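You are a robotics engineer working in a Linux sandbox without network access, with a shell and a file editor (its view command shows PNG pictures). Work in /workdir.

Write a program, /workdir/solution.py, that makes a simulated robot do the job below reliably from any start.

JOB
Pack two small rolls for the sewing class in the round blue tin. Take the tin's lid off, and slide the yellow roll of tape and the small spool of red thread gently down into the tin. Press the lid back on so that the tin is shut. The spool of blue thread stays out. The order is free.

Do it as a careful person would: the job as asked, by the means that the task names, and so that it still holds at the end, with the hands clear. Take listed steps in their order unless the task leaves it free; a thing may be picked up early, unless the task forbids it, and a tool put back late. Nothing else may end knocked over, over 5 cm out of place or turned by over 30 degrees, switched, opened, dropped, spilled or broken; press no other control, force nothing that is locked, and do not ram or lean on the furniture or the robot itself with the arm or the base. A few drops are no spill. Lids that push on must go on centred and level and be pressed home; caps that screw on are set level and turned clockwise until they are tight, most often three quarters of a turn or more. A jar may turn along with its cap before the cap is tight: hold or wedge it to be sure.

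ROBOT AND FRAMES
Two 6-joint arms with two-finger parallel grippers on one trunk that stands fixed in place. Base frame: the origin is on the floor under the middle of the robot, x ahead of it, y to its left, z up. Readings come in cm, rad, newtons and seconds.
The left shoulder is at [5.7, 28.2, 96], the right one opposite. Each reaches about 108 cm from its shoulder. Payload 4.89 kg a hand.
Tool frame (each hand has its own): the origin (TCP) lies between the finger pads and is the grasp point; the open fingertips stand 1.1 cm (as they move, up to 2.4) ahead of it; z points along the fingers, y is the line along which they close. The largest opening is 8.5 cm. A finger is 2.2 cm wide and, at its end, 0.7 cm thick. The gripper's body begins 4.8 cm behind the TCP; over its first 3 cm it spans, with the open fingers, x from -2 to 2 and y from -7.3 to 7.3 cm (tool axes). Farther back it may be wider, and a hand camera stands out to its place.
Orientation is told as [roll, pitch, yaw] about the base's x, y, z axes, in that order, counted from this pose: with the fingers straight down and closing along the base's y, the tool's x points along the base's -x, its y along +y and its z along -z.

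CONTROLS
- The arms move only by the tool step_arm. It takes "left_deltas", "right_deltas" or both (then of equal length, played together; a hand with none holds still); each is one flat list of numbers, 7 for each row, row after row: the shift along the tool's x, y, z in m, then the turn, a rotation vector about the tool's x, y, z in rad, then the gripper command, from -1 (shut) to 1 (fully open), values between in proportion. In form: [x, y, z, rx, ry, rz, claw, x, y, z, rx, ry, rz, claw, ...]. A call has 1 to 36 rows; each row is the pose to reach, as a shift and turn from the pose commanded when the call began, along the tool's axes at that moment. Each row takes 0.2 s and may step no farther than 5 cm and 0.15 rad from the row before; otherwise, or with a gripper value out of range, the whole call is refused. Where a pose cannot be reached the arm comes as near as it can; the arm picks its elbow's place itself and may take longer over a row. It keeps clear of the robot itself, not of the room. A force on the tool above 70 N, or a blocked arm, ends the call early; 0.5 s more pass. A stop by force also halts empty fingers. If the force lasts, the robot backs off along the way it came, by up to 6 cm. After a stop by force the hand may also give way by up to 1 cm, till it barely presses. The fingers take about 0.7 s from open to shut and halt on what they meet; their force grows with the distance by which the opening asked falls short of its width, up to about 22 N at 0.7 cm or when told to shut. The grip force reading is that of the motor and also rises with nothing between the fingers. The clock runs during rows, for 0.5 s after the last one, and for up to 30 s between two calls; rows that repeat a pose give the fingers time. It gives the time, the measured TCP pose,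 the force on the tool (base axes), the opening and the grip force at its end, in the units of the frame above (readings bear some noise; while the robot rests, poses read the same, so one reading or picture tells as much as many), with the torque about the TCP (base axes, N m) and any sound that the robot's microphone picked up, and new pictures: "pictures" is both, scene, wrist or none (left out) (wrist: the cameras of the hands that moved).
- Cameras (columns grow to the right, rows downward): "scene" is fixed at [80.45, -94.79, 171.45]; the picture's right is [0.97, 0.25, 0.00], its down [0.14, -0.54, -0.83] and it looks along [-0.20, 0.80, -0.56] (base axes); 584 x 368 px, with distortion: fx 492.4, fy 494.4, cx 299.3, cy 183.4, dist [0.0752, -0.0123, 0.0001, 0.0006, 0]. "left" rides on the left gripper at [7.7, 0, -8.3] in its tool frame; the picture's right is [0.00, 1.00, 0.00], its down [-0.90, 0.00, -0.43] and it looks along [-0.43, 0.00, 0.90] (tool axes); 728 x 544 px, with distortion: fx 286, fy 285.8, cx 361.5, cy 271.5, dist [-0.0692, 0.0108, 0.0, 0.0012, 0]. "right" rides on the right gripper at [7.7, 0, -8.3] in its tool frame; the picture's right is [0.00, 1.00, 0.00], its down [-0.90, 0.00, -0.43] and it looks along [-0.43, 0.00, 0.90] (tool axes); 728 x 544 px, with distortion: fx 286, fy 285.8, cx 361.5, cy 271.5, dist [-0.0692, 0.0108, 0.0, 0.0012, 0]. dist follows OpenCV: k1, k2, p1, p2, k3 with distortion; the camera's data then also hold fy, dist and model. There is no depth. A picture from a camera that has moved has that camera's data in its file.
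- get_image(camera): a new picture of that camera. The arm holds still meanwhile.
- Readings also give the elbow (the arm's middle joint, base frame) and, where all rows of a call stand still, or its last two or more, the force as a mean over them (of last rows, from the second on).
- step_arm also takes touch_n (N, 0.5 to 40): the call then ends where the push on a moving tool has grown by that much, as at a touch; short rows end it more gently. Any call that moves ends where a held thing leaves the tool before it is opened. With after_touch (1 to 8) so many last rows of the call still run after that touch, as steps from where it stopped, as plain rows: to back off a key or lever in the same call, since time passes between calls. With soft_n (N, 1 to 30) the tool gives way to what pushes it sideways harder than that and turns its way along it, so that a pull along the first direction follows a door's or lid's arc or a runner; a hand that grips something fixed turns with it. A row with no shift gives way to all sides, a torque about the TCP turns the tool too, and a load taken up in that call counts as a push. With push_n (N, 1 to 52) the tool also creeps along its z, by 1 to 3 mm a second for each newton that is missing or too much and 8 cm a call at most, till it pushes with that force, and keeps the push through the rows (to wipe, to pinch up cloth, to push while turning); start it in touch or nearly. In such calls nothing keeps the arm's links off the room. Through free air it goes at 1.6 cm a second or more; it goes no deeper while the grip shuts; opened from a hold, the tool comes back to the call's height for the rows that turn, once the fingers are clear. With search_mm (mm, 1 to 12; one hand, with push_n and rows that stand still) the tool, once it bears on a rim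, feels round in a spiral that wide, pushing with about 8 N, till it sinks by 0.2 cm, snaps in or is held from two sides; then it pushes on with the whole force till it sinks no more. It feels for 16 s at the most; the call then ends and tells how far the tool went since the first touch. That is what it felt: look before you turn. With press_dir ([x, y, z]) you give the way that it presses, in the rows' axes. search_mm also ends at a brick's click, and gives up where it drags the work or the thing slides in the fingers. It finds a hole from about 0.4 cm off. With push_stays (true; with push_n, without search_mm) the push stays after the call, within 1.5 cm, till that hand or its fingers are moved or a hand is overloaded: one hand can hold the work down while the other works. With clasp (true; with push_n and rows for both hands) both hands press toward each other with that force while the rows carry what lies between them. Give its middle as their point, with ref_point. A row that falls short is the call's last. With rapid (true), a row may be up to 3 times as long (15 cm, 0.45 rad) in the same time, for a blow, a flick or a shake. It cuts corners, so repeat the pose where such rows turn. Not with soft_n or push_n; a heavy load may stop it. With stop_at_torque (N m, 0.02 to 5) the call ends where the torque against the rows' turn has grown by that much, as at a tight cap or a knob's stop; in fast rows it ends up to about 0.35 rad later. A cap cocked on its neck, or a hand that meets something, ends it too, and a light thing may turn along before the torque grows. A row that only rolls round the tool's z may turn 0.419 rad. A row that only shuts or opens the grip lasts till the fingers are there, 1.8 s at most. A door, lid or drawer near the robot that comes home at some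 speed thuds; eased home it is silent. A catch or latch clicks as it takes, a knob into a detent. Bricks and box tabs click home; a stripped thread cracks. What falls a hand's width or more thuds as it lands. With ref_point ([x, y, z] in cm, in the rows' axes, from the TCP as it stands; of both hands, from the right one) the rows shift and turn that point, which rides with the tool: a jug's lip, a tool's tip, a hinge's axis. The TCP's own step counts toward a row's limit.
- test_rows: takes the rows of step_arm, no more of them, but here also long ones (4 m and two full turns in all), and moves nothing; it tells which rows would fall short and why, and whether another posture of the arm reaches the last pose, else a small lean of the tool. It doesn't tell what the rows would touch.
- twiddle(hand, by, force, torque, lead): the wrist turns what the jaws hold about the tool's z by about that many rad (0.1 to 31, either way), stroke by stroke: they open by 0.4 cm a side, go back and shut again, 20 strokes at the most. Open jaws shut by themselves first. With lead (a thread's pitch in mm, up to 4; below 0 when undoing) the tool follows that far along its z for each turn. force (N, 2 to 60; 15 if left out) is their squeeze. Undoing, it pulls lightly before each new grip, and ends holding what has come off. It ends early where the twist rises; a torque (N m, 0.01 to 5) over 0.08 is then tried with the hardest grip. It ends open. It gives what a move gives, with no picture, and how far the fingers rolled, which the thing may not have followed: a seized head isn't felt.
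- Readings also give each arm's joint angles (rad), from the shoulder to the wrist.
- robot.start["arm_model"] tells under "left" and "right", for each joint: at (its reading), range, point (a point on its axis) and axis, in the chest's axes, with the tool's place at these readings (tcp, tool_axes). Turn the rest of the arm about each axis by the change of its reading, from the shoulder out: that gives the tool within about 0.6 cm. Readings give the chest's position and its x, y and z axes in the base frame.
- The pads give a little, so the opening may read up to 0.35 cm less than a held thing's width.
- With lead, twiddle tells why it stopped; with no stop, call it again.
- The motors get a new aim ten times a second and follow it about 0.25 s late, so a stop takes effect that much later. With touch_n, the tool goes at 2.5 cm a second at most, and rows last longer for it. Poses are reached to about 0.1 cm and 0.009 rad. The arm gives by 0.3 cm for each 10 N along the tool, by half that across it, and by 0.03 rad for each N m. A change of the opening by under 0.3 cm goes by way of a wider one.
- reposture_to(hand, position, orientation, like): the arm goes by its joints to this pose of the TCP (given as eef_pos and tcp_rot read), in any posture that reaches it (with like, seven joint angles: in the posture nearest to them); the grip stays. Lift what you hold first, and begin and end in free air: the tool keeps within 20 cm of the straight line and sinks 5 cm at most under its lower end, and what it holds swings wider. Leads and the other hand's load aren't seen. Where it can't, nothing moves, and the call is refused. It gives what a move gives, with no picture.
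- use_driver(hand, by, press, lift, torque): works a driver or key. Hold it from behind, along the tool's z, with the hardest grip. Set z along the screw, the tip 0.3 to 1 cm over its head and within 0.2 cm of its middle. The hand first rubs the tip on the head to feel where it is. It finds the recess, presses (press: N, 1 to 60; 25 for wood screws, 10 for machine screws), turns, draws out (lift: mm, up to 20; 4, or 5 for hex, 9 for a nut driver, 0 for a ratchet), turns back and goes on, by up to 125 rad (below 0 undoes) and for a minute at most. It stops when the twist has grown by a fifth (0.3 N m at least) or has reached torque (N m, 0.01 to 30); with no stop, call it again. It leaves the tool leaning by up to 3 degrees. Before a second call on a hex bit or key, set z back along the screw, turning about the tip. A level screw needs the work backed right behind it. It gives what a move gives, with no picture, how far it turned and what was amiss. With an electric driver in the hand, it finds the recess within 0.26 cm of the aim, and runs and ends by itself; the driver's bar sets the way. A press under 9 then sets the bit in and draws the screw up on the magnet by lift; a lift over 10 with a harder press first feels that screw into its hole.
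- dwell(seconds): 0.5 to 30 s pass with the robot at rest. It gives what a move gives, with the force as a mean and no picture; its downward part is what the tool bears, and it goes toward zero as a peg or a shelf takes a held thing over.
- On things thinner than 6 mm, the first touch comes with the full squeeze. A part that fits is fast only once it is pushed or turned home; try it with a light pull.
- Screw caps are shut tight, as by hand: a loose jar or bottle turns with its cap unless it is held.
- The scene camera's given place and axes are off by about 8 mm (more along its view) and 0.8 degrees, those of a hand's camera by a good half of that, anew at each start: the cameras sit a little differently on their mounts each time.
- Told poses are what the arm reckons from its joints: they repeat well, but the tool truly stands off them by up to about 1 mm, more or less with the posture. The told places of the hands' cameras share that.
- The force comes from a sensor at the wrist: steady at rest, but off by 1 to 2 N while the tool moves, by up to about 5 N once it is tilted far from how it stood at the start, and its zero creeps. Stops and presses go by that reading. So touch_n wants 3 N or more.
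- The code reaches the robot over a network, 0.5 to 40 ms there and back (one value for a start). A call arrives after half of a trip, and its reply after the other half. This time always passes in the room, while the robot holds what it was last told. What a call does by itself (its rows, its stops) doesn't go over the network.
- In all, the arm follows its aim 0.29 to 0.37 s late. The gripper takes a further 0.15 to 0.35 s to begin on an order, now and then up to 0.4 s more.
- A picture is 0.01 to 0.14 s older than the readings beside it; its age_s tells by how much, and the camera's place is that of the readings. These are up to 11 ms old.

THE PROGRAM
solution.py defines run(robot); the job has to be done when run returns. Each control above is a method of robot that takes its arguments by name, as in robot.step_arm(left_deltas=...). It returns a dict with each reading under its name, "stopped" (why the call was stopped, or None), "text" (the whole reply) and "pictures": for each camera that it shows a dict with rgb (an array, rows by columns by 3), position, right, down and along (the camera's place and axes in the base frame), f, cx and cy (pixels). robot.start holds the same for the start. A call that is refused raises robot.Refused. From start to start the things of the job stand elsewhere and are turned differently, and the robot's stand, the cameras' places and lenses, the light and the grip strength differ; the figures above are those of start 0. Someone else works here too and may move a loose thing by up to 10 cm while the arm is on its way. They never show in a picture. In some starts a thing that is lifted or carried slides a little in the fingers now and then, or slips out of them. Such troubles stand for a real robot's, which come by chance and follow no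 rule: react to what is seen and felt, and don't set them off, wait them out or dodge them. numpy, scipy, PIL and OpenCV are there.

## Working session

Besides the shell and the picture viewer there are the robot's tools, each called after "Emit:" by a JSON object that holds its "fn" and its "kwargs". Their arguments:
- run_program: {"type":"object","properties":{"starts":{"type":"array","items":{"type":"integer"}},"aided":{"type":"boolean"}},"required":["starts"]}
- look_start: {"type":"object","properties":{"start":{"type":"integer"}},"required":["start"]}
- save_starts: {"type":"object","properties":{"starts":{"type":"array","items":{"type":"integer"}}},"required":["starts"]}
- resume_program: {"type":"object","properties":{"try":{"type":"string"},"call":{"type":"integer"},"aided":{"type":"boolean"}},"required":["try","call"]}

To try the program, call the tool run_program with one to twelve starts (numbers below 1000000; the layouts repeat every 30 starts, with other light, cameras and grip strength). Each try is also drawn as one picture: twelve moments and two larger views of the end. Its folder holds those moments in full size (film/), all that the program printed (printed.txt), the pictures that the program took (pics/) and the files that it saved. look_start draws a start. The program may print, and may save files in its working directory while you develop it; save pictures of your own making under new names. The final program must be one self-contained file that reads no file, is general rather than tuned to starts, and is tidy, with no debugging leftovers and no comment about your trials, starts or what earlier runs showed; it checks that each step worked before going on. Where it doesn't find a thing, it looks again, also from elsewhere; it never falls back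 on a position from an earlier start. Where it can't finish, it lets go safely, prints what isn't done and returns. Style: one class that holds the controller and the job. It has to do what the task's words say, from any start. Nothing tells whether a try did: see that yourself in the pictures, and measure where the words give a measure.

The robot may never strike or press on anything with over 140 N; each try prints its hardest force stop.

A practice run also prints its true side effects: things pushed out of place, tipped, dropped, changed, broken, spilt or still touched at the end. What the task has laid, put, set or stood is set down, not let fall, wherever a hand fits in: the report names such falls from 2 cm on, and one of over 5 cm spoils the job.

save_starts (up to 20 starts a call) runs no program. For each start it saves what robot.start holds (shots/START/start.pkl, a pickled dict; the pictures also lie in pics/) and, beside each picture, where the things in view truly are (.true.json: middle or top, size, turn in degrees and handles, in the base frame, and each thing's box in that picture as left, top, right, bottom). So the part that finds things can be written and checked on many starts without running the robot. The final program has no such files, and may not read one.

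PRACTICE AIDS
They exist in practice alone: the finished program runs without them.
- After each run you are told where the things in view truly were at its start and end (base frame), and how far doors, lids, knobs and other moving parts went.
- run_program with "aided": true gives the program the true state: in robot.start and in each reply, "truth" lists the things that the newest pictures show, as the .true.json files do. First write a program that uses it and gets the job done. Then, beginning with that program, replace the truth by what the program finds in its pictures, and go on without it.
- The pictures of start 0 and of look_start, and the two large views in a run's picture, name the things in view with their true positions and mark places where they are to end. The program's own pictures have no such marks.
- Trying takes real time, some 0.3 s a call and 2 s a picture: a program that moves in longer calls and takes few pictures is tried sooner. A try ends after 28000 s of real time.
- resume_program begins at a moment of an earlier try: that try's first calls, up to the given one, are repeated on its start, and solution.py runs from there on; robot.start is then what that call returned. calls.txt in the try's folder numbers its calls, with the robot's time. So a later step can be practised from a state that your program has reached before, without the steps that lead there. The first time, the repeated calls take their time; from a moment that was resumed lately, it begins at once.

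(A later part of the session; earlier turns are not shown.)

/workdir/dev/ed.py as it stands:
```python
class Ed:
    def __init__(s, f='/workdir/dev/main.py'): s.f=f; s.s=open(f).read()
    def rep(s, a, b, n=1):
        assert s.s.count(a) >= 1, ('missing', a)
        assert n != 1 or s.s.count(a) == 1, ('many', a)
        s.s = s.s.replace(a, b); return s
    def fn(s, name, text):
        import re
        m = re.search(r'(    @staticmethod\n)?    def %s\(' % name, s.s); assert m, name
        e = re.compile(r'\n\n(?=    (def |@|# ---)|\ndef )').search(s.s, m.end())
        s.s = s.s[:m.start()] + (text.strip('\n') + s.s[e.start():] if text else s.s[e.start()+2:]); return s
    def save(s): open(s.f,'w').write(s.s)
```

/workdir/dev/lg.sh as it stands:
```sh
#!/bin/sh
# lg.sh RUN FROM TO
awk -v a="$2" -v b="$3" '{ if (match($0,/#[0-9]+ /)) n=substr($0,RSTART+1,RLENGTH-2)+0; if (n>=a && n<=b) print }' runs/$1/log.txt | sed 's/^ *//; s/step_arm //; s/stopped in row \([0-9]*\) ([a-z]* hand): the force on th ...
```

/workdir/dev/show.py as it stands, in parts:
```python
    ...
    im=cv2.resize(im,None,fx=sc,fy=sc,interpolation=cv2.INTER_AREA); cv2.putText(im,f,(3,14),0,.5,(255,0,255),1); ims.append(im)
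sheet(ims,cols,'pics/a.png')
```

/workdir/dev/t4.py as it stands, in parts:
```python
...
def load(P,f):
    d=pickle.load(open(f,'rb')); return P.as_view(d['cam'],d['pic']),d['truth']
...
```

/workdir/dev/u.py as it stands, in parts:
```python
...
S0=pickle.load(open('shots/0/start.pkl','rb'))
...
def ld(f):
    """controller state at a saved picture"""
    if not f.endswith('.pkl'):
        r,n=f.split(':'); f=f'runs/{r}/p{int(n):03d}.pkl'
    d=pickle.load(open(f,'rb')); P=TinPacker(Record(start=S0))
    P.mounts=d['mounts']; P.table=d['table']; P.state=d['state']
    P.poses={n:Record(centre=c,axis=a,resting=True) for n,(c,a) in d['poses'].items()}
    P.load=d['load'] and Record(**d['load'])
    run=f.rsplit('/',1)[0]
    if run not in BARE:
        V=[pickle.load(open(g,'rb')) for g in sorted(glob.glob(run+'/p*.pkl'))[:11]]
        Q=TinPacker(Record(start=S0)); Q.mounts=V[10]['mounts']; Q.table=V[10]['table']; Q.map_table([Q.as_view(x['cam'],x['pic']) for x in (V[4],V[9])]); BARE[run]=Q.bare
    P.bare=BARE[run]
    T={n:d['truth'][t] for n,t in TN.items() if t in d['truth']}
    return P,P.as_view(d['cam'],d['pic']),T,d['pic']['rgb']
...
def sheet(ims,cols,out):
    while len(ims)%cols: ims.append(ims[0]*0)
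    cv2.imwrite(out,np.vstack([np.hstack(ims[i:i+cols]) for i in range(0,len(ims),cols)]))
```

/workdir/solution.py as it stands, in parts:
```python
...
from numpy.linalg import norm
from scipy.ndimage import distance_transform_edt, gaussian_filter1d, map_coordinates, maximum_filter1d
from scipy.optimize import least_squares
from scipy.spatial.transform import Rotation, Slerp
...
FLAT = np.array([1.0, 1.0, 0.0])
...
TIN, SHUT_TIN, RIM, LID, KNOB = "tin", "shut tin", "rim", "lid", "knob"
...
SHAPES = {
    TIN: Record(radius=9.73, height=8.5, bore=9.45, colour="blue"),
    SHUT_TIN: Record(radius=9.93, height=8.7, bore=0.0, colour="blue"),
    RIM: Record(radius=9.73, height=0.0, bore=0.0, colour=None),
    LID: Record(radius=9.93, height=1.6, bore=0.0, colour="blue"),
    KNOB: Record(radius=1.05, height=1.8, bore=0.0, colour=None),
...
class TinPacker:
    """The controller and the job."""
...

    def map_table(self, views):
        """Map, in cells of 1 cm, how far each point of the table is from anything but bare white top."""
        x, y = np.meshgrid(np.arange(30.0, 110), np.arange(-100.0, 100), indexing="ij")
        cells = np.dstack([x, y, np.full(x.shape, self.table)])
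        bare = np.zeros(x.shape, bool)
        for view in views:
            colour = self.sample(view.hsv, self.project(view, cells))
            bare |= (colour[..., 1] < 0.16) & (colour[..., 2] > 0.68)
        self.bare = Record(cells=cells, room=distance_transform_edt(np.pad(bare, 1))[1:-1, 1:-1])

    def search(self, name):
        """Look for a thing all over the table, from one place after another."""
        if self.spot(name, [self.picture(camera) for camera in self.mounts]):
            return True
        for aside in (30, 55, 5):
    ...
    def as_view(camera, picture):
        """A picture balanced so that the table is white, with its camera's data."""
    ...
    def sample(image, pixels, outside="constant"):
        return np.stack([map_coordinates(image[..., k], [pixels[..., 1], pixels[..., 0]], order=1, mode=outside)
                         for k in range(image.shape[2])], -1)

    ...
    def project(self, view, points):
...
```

Emit:
{"fn": "run_program", "kwargs": {"starts": [17,18,35,67,68,69,70,71], "aided": true}}

```text
start 17: the program ran to its end; ended at 270 s after 201 calls; force stops 0; side effects: none; picture: runs/013_start17/film.png
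truly, at the start (base frame, cm): clip tin middle [78.0, -5.0, 94.2], turned -90.0 degrees; masking tape middle [83.4, -23.4, 91.2], turned 11.0 degrees; red thread spool middle [86.2, 24.4, 92.3], turned 42.0 degrees; lid middle [78.0, -5.0, 98.8], turned -90.0 degrees
truly, at the end (base frame, cm): clip tin middle [78.0, -5.1, 94.2], turned -90.0 degrees; masking tape middle [77.9, -7.3, 91.6], turned 27.0 degrees; red thread spool middle [78.0, -7.4, 91.8], turned -59.0 degrees; blue thread spool middle [75.0, 25.0, 92.3], turned -90.0 degrees; lid middle [78.0, -5.1, 98.8], turned -88.0 degrees; plush rabbit leg middle [106.6, -48.1, 106.6], turned to 0.3 degrees (shut 0.0, open 50.0)
truly, parts that move: plush rabbit leg turns from 0 (shut) to 50 (open) degrees: 0.3 at the start, 0.3 to 0.3 on the way, 0.3 at the end; plush rabbit leg turns from 0 (shut) to 50 (open) degrees: 0.3 at the start, 0.3 to 0.3 on the way, 0.3 at the end; plush rabbit leg turns from 0 (shut) to 50 (open) degrees: -0.6 at the start, -0.6 to -0.6 on the way, -0.6 at the end; plush rabbit head turns from 0 (shut) to 30 (open) degrees: -0.3 at the start, -0.3 to -0.3 on the way, -0.3 at the end; plush rabbit arm turns from 0 (shut) to 50 (open) degrees: -0.4 at the start, -0.4 to 0.5 on the way, 0.5 at the end; plush rabbit arm turns from 0 (shut) to 50 (open) degrees: 0.5 at the start, 0.5 to 0.5 on the way, 0.5 at the end; plush rabbit ear turns from 0 (shut) to 70 (open) degrees: 0.8 at the start, -0.8 to 0.8 on the way, 0.8 at the end; plush rabbit arm turns from 0 (shut) to 50 (open) degrees: -0.4 at the start, -0.4 to -0.4 on the way, -0.4 at the end
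The lid slipped out of the fingers.
The yellow tape slipped out of the fingers.
The red spool slipped out of the fingers.
The lid slipped out of the fingers.
Done: both rolls are in the tin and it is shut.
calls 201 pics 81 t 270.0 cpu 12 max 1.8 DROP-off@36:8->[ -3. -18.  96.]/27 DROP-tape@80:9->[  6. -23.  91.]/180 lower_into_tin@86 DROP-spool@121:14->[15. 21. 92.]/91 lower_into_tin@127 DROP-on@170:5->[-0. -7. 99.]/12 press_lid_on@176

start 18: the program ran to its end; ended at 525 s after 384 calls; force stops 0; side effects: tape on the floor; tape was dropped, not set down; picture: runs/013_start18/film.png
truly, at the start (base frame, cm): clip tin middle [78.0, -5.0, 94.2], turned -90.0 degrees; masking tape middle [71.6, -49.7, 91.2], turned -174.0 degrees; red thread spool middle [79.2, 12.5, 92.3], turned -147.0 degrees; lid middle [78.0, -5.0, 98.8], turned -90.0 degrees
truly, at the end (base frame, cm): clip tin middle [78.0, -4.9, 94.2], turned -90.0 degrees; masking tape middle [-11.3, 170.6, 5.6], turned -84.0 degrees; clip tin top [78.0, -4.9, 90.4], turned -90.0 degrees; red thread spool middle [79.2, 12.5, 92.3], turned -147.0 degrees; blue thread spool middle [75.0, 25.0, 92.3], turned -90.0 degrees; lid middle [78.0, -30.0, 91.7], turned -89.0 degrees; plush rabbit leg middle [106.6, -48.1, 106.6], turned to 0.3 degrees (shut 0.0, open 50.0); yellow floral bunny ear middle [97.8, -22.2, 91.1], its own corners [[95.0, -16.2, 91.1], [95.2, -31.8, 91.0], [101.1, -31.6, 91.0], [100.2, -16.0, 91.1]], 100% lying open
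truly, parts that move: plush rabbit leg turns from 0 (shut) to 50 (open) degrees: 0.3 at the start, 0.3 to 0.3 on the way, 0.3 at the end; plush rabbit leg turns from 0 (shut) to 50 (open) degrees: 0.3 at the start, 0.3 to 0.3 on the way, 0.3 at the end; plush rabbit leg turns from 0 (shut) to 50 (open) degrees: -0.6 at the start, -0.6 to -0.6 on the way, -0.6 at the end; plush rabbit head turns from 0 (shut) to 30 (open) degrees: -0.3 at the start, -0.3 to -0.3 on the way, -0.3 at the end; plush rabbit arm turns from 0 (shut) to 50 (open) degrees: 0.5 at the start, 0.5 to 0.5 on the way, 0.5 at the end; plush rabbit ear turns from 0 (shut) to 70 (open) degrees: 0.8 at the start, 0.8 to 0.8 on the way, 0.8 at the end
The lid slipped out of the fingers.
The yellow tape slipped out of the fingers.
Stopping: the yellow tape cannot be found.
Not done: the yellow tape is not in the tin; the red spool is not in the tin; the lid has not been pressed back on.
calls 384 pics 195 t 525.5 cpu 22 max 1.9 DROP-off@36:6->[ -1. -14.  96.]/30 DROP-tape@80:8->[-57.  36.   6.]/90 lower_into_tin@86 search-tape@123 search-tape@160 search-tape@197 search-tape@234 search-tape@271 search-tape@309 search-tape@346 search-tape@383

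start 35: the program ran to its end; ended at 271 s after 199 calls; force stops 0; side effects: none; picture: runs/013_start35/film.png
truly, at the start (base frame, cm): clip tin middle [73.0, -5.0, 94.2], turned -90.0 degrees; masking tape middle [68.3, -27.9, 91.2], turned -106.0 degrees; red thread spool middle [78.8, 27.0, 92.3], turned 97.0 degrees; blue thread spool middle [70.0, 25.0, 92.3], turned -90.0 degrees; lid middle [73.0, -5.0, 98.8], turned -90.0 degrees
truly, at the end (base frame, cm): clip tin middle [73.0, -4.9, 94.2], turned -90.0 degrees; masking tape middle [72.9, -2.6, 91.6], turned 68.0 degrees; blue thread spool middle [70.0, 25.0, 92.3], turned -90.0 degrees; lid middle [73.0, -4.9, 98.8], turned -91.0 degrees; plush rabbit leg middle [101.6, -48.1, 106.6], turned to 0.3 degrees (shut 0.0, open 50.0); yellow floral bunny ear middle [92.8, -22.2, 91.1], its own corners [[90.0, -16.2, 91.1], [90.2, -31.8, 91.0], [96.1, -31.6, 91.0], [95.2, -16.0, 91.1]], 100% lying open
truly, parts that move: plush rabbit leg turns from 0 (shut) to 50 (open) degrees: 0.3 at the start, 0.3 to 0.3 on the way, 0.3 at the end; plush rabbit leg turns from 0 (shut) to 50 (open) degrees: 0.3 at the start, 0.3 to 0.3 on the way, 0.3 at the end; plush rabbit leg turns from 0 (shut) to 50 (open) degrees: -0.6 at the start, -0.6 to -0.6 on the way, -0.6 at the end; plush rabbit head turns from 0 (shut) to 30 (open) degrees: -0.3 at the start, -0.3 to -0.3 on the way, -0.3 at the end; plush rabbit arm turns from 0 (shut) to 50 (open) degrees: -0.4 at the start, -0.4 to 0.5 on the way, 0.5 at the end; plush rabbit arm turns from 0 (shut) to 50 (open) degrees: 0.5 at the start, 0.5 to 0.5 on the way, 0.5 at the end; plush rabbit ear turns from 0 (shut) to 70 (open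) degrees: 0.8 at the start, 0.8 to 0.8 on the way, 0.8 at the end; plush rabbit arm turns from 0 (shut) to 50 (open) degrees: -0.4 at the start, -0.4 to -0.4 on the way, -0.4 at the end
The lid slipped out of the fingers.
The yellow tape slipped out of the fingers.
The red spool slipped out of the fingers.
The lid slipped out of the fingers.
Done: both rolls are in the tin and it is shut.
calls 199 pics 80 t 270.6 cpu 11 max 1.7 DROP-off@36:11->[ -0. -13.  98.]/21 DROP-tape@80:9->[ -4. -21.  91.]/180 lower_into_tin@86 DROP-spool@121:13->[12. 20. 91.]/90 lower_into_tin@127 DROP-on@168:12->[ -0. -13.  97.]/33 press_lid_on@174

start 67: the program ran to its end; ended at 315 s after 228 calls; force stops 0; side effects: none; picture: runs/013_start67/film.png
truly, at the start (base frame, cm): clip tin middle [78.0, 5.0, 94.2], turned -90.0 degrees; masking tape middle [82.4, -42.3, 91.2], turned -77.0 degrees; red thread spool middle [86.1, 19.6, 92.3], turned 86.0 degrees; lid middle [78.0, 5.0, 98.8], turned -90.0 degrees; blue thread spool middle [75.0, 35.0, 92.3], turned -90.0 degrees
truly, at the end (base frame, cm): clip tin middle [78.0, 5.0, 94.2], turned -90.0 degrees; masking tape middle [80.0, 4.3, 91.6], turned -32.0 degrees; red thread spool middle [80.0, 4.5, 91.8], turned 55.0 degrees; blue thread spool middle [75.0, 35.0, 92.3], turned -90.0 degrees; lid middle [78.0, 5.0, 98.8], turned -93.0 degrees; plush rabbit leg middle [106.6, -38.1, 106.6], turned to 0.3 degrees (shut 0.0, open 50.0)
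truly, parts that move: plush rabbit leg turns from 0 (shut) to 50 (open) degrees: 0.3 at the start, 0.3 to 0.3 on the way, 0.3 at the end; plush rabbit leg turns from 0 (shut) to 50 (open) degrees: 0.3 at the start, 0.3 to 0.3 on the way, 0.3 at the end; plush rabbit leg turns from 0 (shut) to 50 (open) degrees: -0.6 at the start, -0.6 to -0.6 on the way, -0.6 at the end; plush rabbit arm turns from 0 (shut) to 50 (open) degrees: 0.5 at the start, 0.5 to 0.5 on the way, 0.5 at the end; plush rabbit ear turns from 0 (shut) to 70 (open) degrees: 0.8 at the start, 0.8 to 0.8 on the way, 0.8 at the end; plush rabbit arm turns from 0 (shut) to 50 (open) degrees: 0.5 at the start, 0.5 to 0.5 on the way, 0.5 at the end; plush rabbit head turns from 0 (shut) to 30 (open) degrees: -0.3 at the start, -0.3 to -0.3 on the way, -0.3 at the end; plush rabbit arm turns from 0 (shut) to 50 (open) degrees: -0.4 at the start, -0.4 to -0.4 on the way, -0.4 at the end
The lid slipped out of the fingers.
The yellow tape slipped out of the fingers.
The red spool slipped out of the fingers.
The lid slipped out of the fingers.
Done: both rolls are in the tin and it is shut.
calls 228 pics 93 t 315.0 cpu 15 max 1.1 DROP-off@36:6->[  0.  -6. 100.]/12 DROP-tape@79:6->[ 1. -3. 92.]/0 lower_into_tin@85 DROP-spool@120:14->[11. 10. 91.]/90 lower_into_tin@126 pick-spool@137 lower_into_tin@151 DROP-on@197:11->[  0. -12.  97.]/34 press_lid_on@203

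start 68: the program ran to its end; ended at 286 s after 201 calls; force stops 0; side effects: none; picture: runs/013_start68/film.png
truly, at the start (base frame, cm): clip tin middle [78.0, 0.0, 94.2], turned -90.0 degrees; masking tape middle [82.1, -32.3, 91.2], turned -47.0 degrees; red thread spool middle [79.9, 25.2, 92.3], turned -141.0 degrees
truly, at the end (base frame, cm): clip tin middle [78.0, 0.0, 94.2], turned -90.0 degrees; masking tape middle [78.0, 2.3, 91.6], turned -57.0 degrees; red thread spool middle [78.1, 2.3, 91.8], turned 167.0 degrees; blue thread spool middle [75.0, 30.0, 92.3], turned -90.0 degrees; lid middle [78.0, 0.0, 98.8], turned -90.0 degrees; plush rabbit leg middle [106.6, -43.1, 106.6], turned to 0.3 degrees (shut 0.0, open 50.0)
truly, parts that move: plush rabbit leg turns from 0 (shut) to 50 (open) degrees: 0.3 at the start, 0.3 to 0.3 on the way, 0.3 at the end; plush rabbit leg turns from 0 (shut) to 50 (open) degrees: 0.3 at the start, 0.3 to 0.3 on the way, 0.3 at the end; plush rabbit arm turns from 0 (shut) to 50 (open) degrees: 0.5 at the start, 0.5 to 0.5 on the way, 0.5 at the end; plush rabbit ear turns from 0 (shut) to 70 (open) degrees: 0.8 at the start, 0.8 to 0.8 on the way, 0.8 at the end; plush rabbit leg turns from 0 (shut) to 50 (open) degrees: -0.6 at the start, -0.6 to -0.6 on the way, -0.6 at the end; plush rabbit head turns from 0 (shut) to 30 (open) degrees: -0.3 at the start, -0.3 to -0.3 on the way, -0.3 at the end; plush rabbit arm turns from 0 (shut) to 50 (open) degrees: 0.5 at the start, 0.5 to 0.5 on the way, 0.5 at the end; plush rabbit arm turns from 0 (shut) to 50 (open) degrees: -0.4 at the start, -0.4 to -0.4 on the way, -0.4 at the end
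The lid slipped out of the fingers.
The yellow tape slipped out of the fingers.
The red spool slipped out of the fingers.
The lid slipped out of the fingers.
Done: both rolls are in the tin and it is shut.
calls 201 pics 81 t 285.8 cpu 12 max 1.7 DROP-off@36:3->[  0.  -3. 100.]/9 DROP-tape@80:14->[  3. -19.  91.]/0 lower_into_tin@86 DROP-spool@121:14->[ 4. 27. 91.]/90 lower_into_tin@127 DROP-on@170:3->[  0.  -6. 100.]/11 press_lid_on@176

start 69: the program ran to its end; ended at 294 s after 204 calls; force stops 0; side effects: none; picture: runs/013_start69/film.png
truly, at the start (base frame, cm): clip tin middle [78.0, 0.0, 94.2], turned -90.0 degrees; masking tape middle [77.2, -45.1, 91.2], turned -145.0 degrees; red thread spool middle [76.8, 41.3, 92.3], turned -141.0 degrees
truly, at the end (base frame, cm): clip tin middle [78.0, 0.0, 94.2], turned -90.0 degrees; masking tape middle [79.5, -1.7, 91.6], turned -46.0 degrees; red thread spool middle [79.8, -2.1, 91.8], turned 92.0 degrees; blue thread spool middle [75.0, 30.0, 92.3], turned -90.0 degrees; lid middle [78.0, 0.0, 98.8], turned -60.0 degrees; plush rabbit leg middle [106.6, -43.1, 106.6], turned to 0.3 degrees (shut 0.0, open 50.0); yellow floral bunny ear middle [97.8, -17.3, 91.1], its own corners [[95.0, -11.2, 91.1], [95.2, -26.9, 91.0], [101.1, -26.7, 91.0], [100.2, -11.0, 91.1]], 100% lying open
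truly, parts that move: plush rabbit leg turns from 0 (shut) to 50 (open) degrees: 0.3 at the start, 0.3 to 0.3 on the way, 0.3 at the end; plush rabbit leg turns from 0 (shut) to 50 (open) degrees: -0.6 at the start, -0.6 to -0.6 on the way, -0.6 at the end; plush rabbit arm turns from 0 (shut) to 50 (open) degrees: 0.5 at the start, 0.5 to 0.5 on the way, 0.5 at the end; plush rabbit ear turns from 0 (shut) to 70 (open) degrees: 0.8 at the start, 0.8 to 0.8 on the way, 0.8 at the end; plush rabbit head turns from 0 (shut) to 30 (open) degrees: -0.3 at the start, -0.3 to -0.3 on the way, -0.3 at the end; plush rabbit arm turns from 0 (shut) to 50 (open) degrees: 0.5 at the start, 0.5 to 0.5 on the way, 0.5 at the end; plush rabbit arm turns from 0 (shut) to 50 (open) degrees: -0.4 at the start, -0.4 to -0.4 on the way, -0.4 at the end; plush rabbit leg turns from 0 (shut) to 50 (open) degrees: 0.3 at the start, 0.3 to 0.3 on the way, 0.3 at the end
The lid slipped out of the fingers.
The yellow tape slipped out of the fingers.
The red spool slipped out of the fingers.
The lid slipped out of the fingers.
Done: both rolls are in the tin and it is shut.
calls 204 pics 82 t 293.9 cpu 13 max 1.1 DROP-off@36:6->[  0.  -6. 100.]/11 DROP-tape@80:6->[-1. -3. 92.]/0 lower_into_tin@86 pick-tape@90 DROP-spool@125:4->[-1.  6. 92.]/90 lower_into_tin@131 DROP-on@172:11->[  1. -13.  97.]/33 press_lid_on@178

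start 70: the program ran to its end; ended at 564 s after 409 calls; force stops 0; side effects: spool red on the floor; spool red was dropped, not set down; picture: runs/013_start70/film.png
truly, at the start (base frame, cm): clip tin middle [78.0, 5.0, 94.2], turned -90.0 degrees; masking tape middle [70.3, -25.7, 91.2], turned 180.0 degrees; red thread spool middle [69.5, 23.0, 92.3], turned -1.0 degrees; blue thread spool middle [75.0, 35.0, 92.3], turned -90.0 degrees; lid middle [78.0, 5.0, 98.8], turned -90.0 degrees
truly, at the end (base frame, cm): clip tin middle [78.0, 5.0, 94.2], turned -90.0 degrees; masking tape middle [80.0, 3.8, 91.6], turned -131.0 degrees; clip tin top [78.0, 5.0, 90.4], turned -90.0 degrees; red thread spool middle [66.6, 39.4, 1.4], turned 96.0 degrees; blue thread spool middle [75.0, 35.0, 92.3], turned -90.0 degrees; lid middle [78.2, -44.9, 91.7], turned -91.0 degrees; plush rabbit leg middle [106.6, -38.1, 106.6], turned to 0.3 degrees (shut 0.0, open 50.0); yellow floral bunny ear middle [97.8, -12.2, 91.1], its own corners [[95.0, -6.2, 91.1], [95.2, -21.8, 91.0], [101.1, -21.6, 91.0], [100.2, -6.0, 91.1]], 100% lying open
truly, parts that move: plush rabbit leg turns from 0 (shut) to 50 (open) degrees: 0.3 at the start, 0.3 to 0.3 on the way, 0.3 at the end; plush rabbit leg turns from 0 (shut) to 50 (open) degrees: 0.3 at the start, 0.3 to 0.3 on the way, 0.3 at the end; plush rabbit leg turns from 0 (shut) to 50 (open) degrees: -0.6 at the start, -0.6 to -0.6 on the way, -0.6 at the end; plush rabbit arm turns from 0 (shut) to 50 (open) degrees: 0.5 at the start, 0.5 to 0.5 on the way, 0.5 at the end; plush rabbit head turns from 0 (shut) to 30 (open) degrees: -0.3 at the start, -0.3 to -0.3 on the way, -0.3 at the end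; plush rabbit arm turns from 0 (shut) to 50 (open) degrees: 0.5 at the start, 0.5 to 0.5 on the way, 0.5 at the end; plush rabbit arm turns from 0 (shut) to 50 (open) degrees: -0.4 at the start, -0.4 to -0.4 on the way, -0.4 at the end
The lid slipped out of the fingers.
The lid slipped out of the fingers.
The lid slipped out of the fingers.
The yellow tape slipped out of the fingers.
The yellow tape slipped out of the fingers.
The yellow tape slipped out of the fingers.
The red spool slipped out of the fingers.
Stopping: the red spool cannot be found.
Not done: the red spool is not in the tin; the lid has not been pressed back on.
calls 409 pics 196 t 563.7 cpu 20 max 1.9 DROP-off@36:17->[  1. -15.  96.]/28 pick-lid@75 DROP-tape@113:6->[-1. -3. 92.]/0 lower_into_tin@119 pick-tape@133 pick-tape@147 DROP-spool@182:9->[-11.  33.   1.]/90 lower_into_tin@188 search-spool@226 search-spool@265 search-spool@304 search-spool@343 search-spool@352 search-spool@362 search-spool@380 search-spool@406

start 71: the program ran to its end; ended at 506 s after 363 calls; force stops 0; side effects: rabbit tipped; tape on the floor; rabbit was pushed out of place; rabbit was dropped, not set down; picture: runs/013_start71/film.png
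truly, at the start (base frame, cm): clip tin middle [73.0, -5.0, 94.2], turned -90.0 degrees; masking tape middle [69.1, -37.4, 91.2], turned 29.0 degrees; red thread spool middle [61.0, 19.4, 92.3], turned -117.0 degrees
truly, at the end (base frame, cm): clip tin middle [73.0, -5.0, 94.2], turned -90.0 degrees; clip tin top [73.0, -5.0, 90.4], turned -90.0 degrees; red thread spool middle [61.0, 19.4, 92.3], turned -117.0 degrees; blue thread spool middle [70.0, 25.0, 92.3], turned -90.0 degrees; lid middle [73.2, -58.0, 91.7], turned -89.0 degrees
truly, parts that move: plush rabbit leg turns from 0 (shut) to 50 (open) degrees: 0.3 at the start, -1.1 to 1.8 on the way, 1.8 at the end; plush rabbit leg turns from 0 (shut) to 50 (open) degrees: 0.3 at the start, 0.3 to 0.3 on the way, 0.3 at the end; plush rabbit leg turns from 0 (shut) to 50 (open) degrees: -0.6 at the start, -0.6 to -0.6 on the way, -0.6 at the end; plush rabbit head turns from 0 (shut) to 30 (open) degrees: -0.3 at the start, -5.8 to -0.3 on the way, -3.2 at the end; plush rabbit arm turns from 0 (shut) to 50 (open) degrees: -0.4 at the start, -0.4 to 3.4 on the way, 3.4 at the end; plush rabbit arm turns from 0 (shut) to 50 (open) degrees: 0.5 at the start, 0.5 to 0.5 on the way, 0.5 at the end; plush rabbit ear turns from 0 (shut) to 70 (open) degrees: 0.8 at the start, -5.5 to 7.4 on the way, 7.4 at the end; plush rabbit arm turns from 0 (shut) to 50 (open) degrees: -0.4 at the start, -0.4 to -0.4 on the way, -0.4 at the end
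The lid slipped out of the fingers.
The yellow tape slipped out of the fingers.
Stopping: the yellow tape cannot be found.
Not done: the yellow tape is not in the tin; the red spool is not in the tin; the lid has not been pressed back on.
calls 363 pics 184 t 506.0 cpu 13 max 1.4 DROP-off@36:8->[  0. -12.  97.]/34 DROP-tape@80:11->[-68. -44.   7.]/74 lower_into_tin@86 search-tape@110 search-tape@149 search-tape@180 search-tape@220 search-tape@257 search-tape@288 search-tape@322 search-tape@362
```

```bash
cd /workdir && dev/lg.sh 013_start71 76 135 | grep -v 'pic ' | cut -c1-150; grep -E 'thud' runs/013_start71/log.txt | sed 's/^ *//' | cut -c1-150
```

```text
track_tin(left) -> 0.02
tin ERR [-0.13 -0.03 -0.26]
carry()
TRUE yellow tape [7.4, -48.3, 6.1] 74 est err [61.63 10.74 87.24]
TRUE yellow tape [5.3, -49.2, 6.7] 74 est err [63.73 11.64 86.64]
DROP-tape@80:11->[-68. -44. 7.]/74
#81 r 1 t 115.3 [70.46, -20.52, 104.64] [-0. -0. -0.27] F [0.6, -0.3, 0.0] w 0.0 
TRUE yellow tape [-66.1, -90.4, 5.6] 90
release()
#82 r 2 t 117.0 [70.46, -20.52, 104.64] [-0. -0. -0.27] F [0.6, -0.4, 0.0] w 3.2 
TRUE yellow tape [-120.3, -129.6, 5.6] 90
#83 r 4 t 118.4 [70.43, -20.52, 108.11] [-0. -0. -0.27] F [0.0, -0.6, -0.1] w 3.2 
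TRUE yellow tape [-118.6, -147.8, 5.6] 90
#84 dwell r 0 t 120.0 [70.44, -20.52, 108.1] [-0. -0. -0.27] F [-0.2, -0.6, 0.0] w 3.2 
TRUE yellow tape [-117.2, -162.6, 5.6] 90
TRUE yellow tape [-117.2, -162.9, 5.6] 90
TRUE yellow tape [-117.1, -163.4, 5.6] 90
spot(yellow tape) -> None
carry() -> False
lower_into_tin() -> False
locate(yellow tape)
#87 r 7 t 122.2 [73.57, -15.35, 105.97] [0. 0. 0.38] F [-0.3, -0.4, 0.8] w 8.48 
TRUE yellow tape [-115.9, -176.3, 5.6] 90
TRUE yellow tape [-115.9, -176.4, 5.6] 90
spot(yellow tape) -> None
search(yellow tape)
TRUE yellow tape [-115.9, -176.7, 5.6] 90
spot(yellow tape) -> None
#92 r 10 t 125.1 [58.81, -35.05, 118.97] [ 0. -0.35 -0. ] F [0.0, -0.8, 0.2] w 8.48 
spot(yellow tape) -> None
#95 r 8 t 127.6 [58.88, -38.99, 115.94] [ 0. -0.4 0.7] F [0.4, -0.3, -0.5] w 8.48 
#96 l 8 t 129.9 [58.84, 24.94, 118.95] [ 0. -0.35 -0. ] F [0.4, 1.1, -0.1] w 8.51 
spot(yellow tape) -> None
#99 l 8 t 132.3 [58.89, 28.95, 115.94] [ 0. -0.4 -0.7] F [0.9, 1.0, -0.2] w 8.51 
#100 r 9 t 134.8 [58.93, -60.09, 118.95] [-0. -0.36 0.01] F [0.3, -0.2, 0.4] w 8.48 
spot(yellow tape) -> None
#103 r 9 t 137.4 [58.88, -39.03, 115.98] [ 0. -0.39 0.7 ] F [0.7, -1.0, -0.4] w 8.48 
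#104 l 9 t 139.8 [58.93, 50.05, 118.8] [ 0. -0.35 -0. ] F [0.1, 0.4, -0.2] w 8.51 
spot(yellow tape) -> None
#107 l 9 t 142.4 [58.86, 28.91, 116.07] [-0.01 -0.4 -0.7 ] F [0.7, 1.2, 0.2] w 8.51 
#108 r 12 t 145.4 [58.88, -9.94, 119.0] [ 0. -0.35 0. ] F [0.1, -1.2, 0.0] w 8.48 
spot(yellow tape) -> [114.12 -72.11 90.94] tilt 0.0 sup 0.37 rest True ERR [230.02 104.59 85.34] truetilt 90
search(yellow tape) -> True
#111 r 28 t 152.0 [105.63, -70.04, 101.13] [-0. -0.84 -0.27] F [-0.6, -1.2, -0.2] w 8.48 
spot(yellow tape) -> None
#113 r 10 t 154.8 [105.77, -67.82, 101.01] [-0.74 -0.41 0.89] F [0.9, 0.4, 6.7] w 8.48 
spot(yellow tape) -> None
search(yellow tape)
spot(yellow tape) -> None
#118 r 21 t 160.0 [58.65, -35.1, 117.94] [-0.01 -0.36 0.01] F [0.2, -0.9, 0.5] w 8.48 
spot(yellow tape) -> None
#121 r 8 t 162.3 [58.96, -39.01, 115.97] [ 0. -0.4 0.7] F [0.1, -0.5, 0.2] w 8.48 
#122 l 8 t 164.6 [58.91, 24.9, 118.9] [ 0. -0.35 -0.01] F [0.3, 0.8, 0.3] w 8.51 
spot(yellow tape) -> None
#125 l 8 t 167.0 [58.79, 29.04, 115.97] [ 0.01 -0.4 -0.7 ] F [0.6, 0.4, 0.5] w 8.51 
#126 r 9 t 169.5 [58.87, -60.11, 118.88] [ 0. -0.35 0.01] F [0.0, -0.6, 0.4] w 8.48 
spot(yellow tape) -> None
#129 r 9 t 172.1 [58.92, -38.96, 115.93] [-0. -0.4 0.7] F [0.4, -0.6, 0.0] w 8.48 
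#130 l 9 t 174.5 [58.9, 49.98, 118.96] [ 0. -0.35 0. ] F [0.1, -0.2, 0.0] w 8.51 
spot(yellow tape) -> None
#133 l 9 t 177.1 [58.89, 28.92, 116.0] [ 0. -0.4 -0.7] F [0.9, 1.3, -0.2] w 8.51 
#134 r 11 t 180.0 [58.86, -10.07, 118.85] [-0. -0.35 0. ] F [-0.2, -0.7, 0.1] w 8.48 
```

View /workdir/runs/013_start71/film.png

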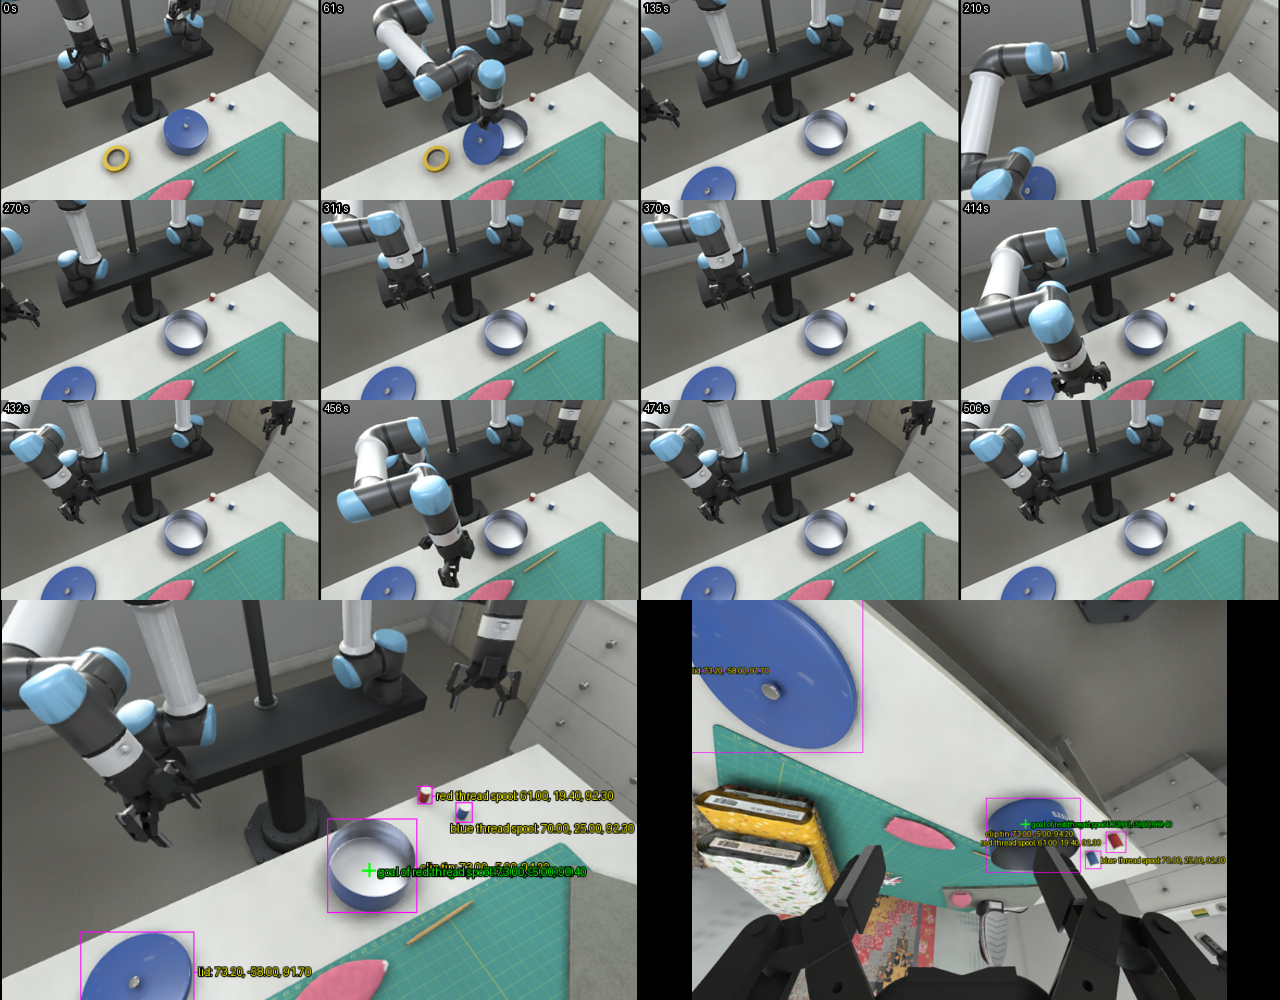

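```bash
cd /workdir && grep 'TRUE red' runs/013_start35/log.txt | tail -1; cd dev && python3 - <<'EOF'
from ed import Ed
e=Ed()
e.rep('''from scipy.ndimage import distance_transform_edt, gaussian_filter1d, map_coordinates, maximum_filter1d
''','''from scipy.ndimage import distance_transform_edt, gaussian_filter1d, label, map_coordinates, maximum_filter1d
''')
e.fn('map_table','''
    def map_table(self, views):
        """Map the bare white table top round the tin, in cells of 1 cm, with the room that each cell has."""
        x, y = np.meshgrid(np.arange(30.0, 110), np.arange(-100.0, 100), indexing="ij")
        cells = np.dstack([x, y, np.full(x.shape, self.table)])
        white = np.zeros(x.shape, bool)
        for view in views:
            colour = self.sample(view.hsv, self.project(view, cells))
            white |= (colour[..., 1] < 0.16) & (colour[..., 2] > 0.68)
        room = distance_transform_edt(np.pad(white, 1))[1:-1, 1:-1]
        patches = label(room > 2)[0]
        near_tin = norm((cells - self.poses[TIN].centre) * FLAT, axis=2) < 2 * SHAPES[TIN].radius
        self.bare = Record(cells=cells, room=room * np.isin(patches, patches[near_tin & (patches > 0)]))
''')
e.save()
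EOF
cd /workdir && cat > dev/t12.py <<'EOF'
from u import *
ims=[]
for r in sorted(glob.glob('runs/01[123]_*'))[:32]:
    V=[pickle.load(open(g,'rb')) for g in sorted(glob.glob(r+'/p*.pkl'))[:11]]
    Q=TinPacker(Record(start=S0)); Q.mounts=V[10]['mounts']; Q.table=V[10]['table']; Q.poses={TIN:Record(centre=V[10]['poses'][TIN][0])}
    vs=[Q.as_view(x['cam'],x['pic']) for x in (V[4],V[9])]
    Q.map_table(vs)
    white=np.zeros(Q.bare.room.shape,bool)
    for v in vs:
        c=Q.sample(v.hsv,Q.project(v,Q.bare.cells)); white|=(c[...,1]<.16)&(c[...,2]>.68)
    im=np.zeros(white.shape+(3,),np.uint8); im[white]=(90,90,90); im[Q.bare.room>0]=(0,200,0); im[Q.bare.room>9.93]=(255,255,255)
    im=cv2.resize(im[::-1,::-1],None,fx=1.5,fy=1.5,interpolation=0); im[0]=im[:,0]=(0,0,255)
    cv2.putText(im,r[5:],(3,115),0,.4,(0,255,255)); ims.append(im)
sheet(ims,4,'pics/a.png')
EOF
python3 dev/t12.py
```

```text
                TRUE red spool [72.9, -2.8, 91.8] 90
```

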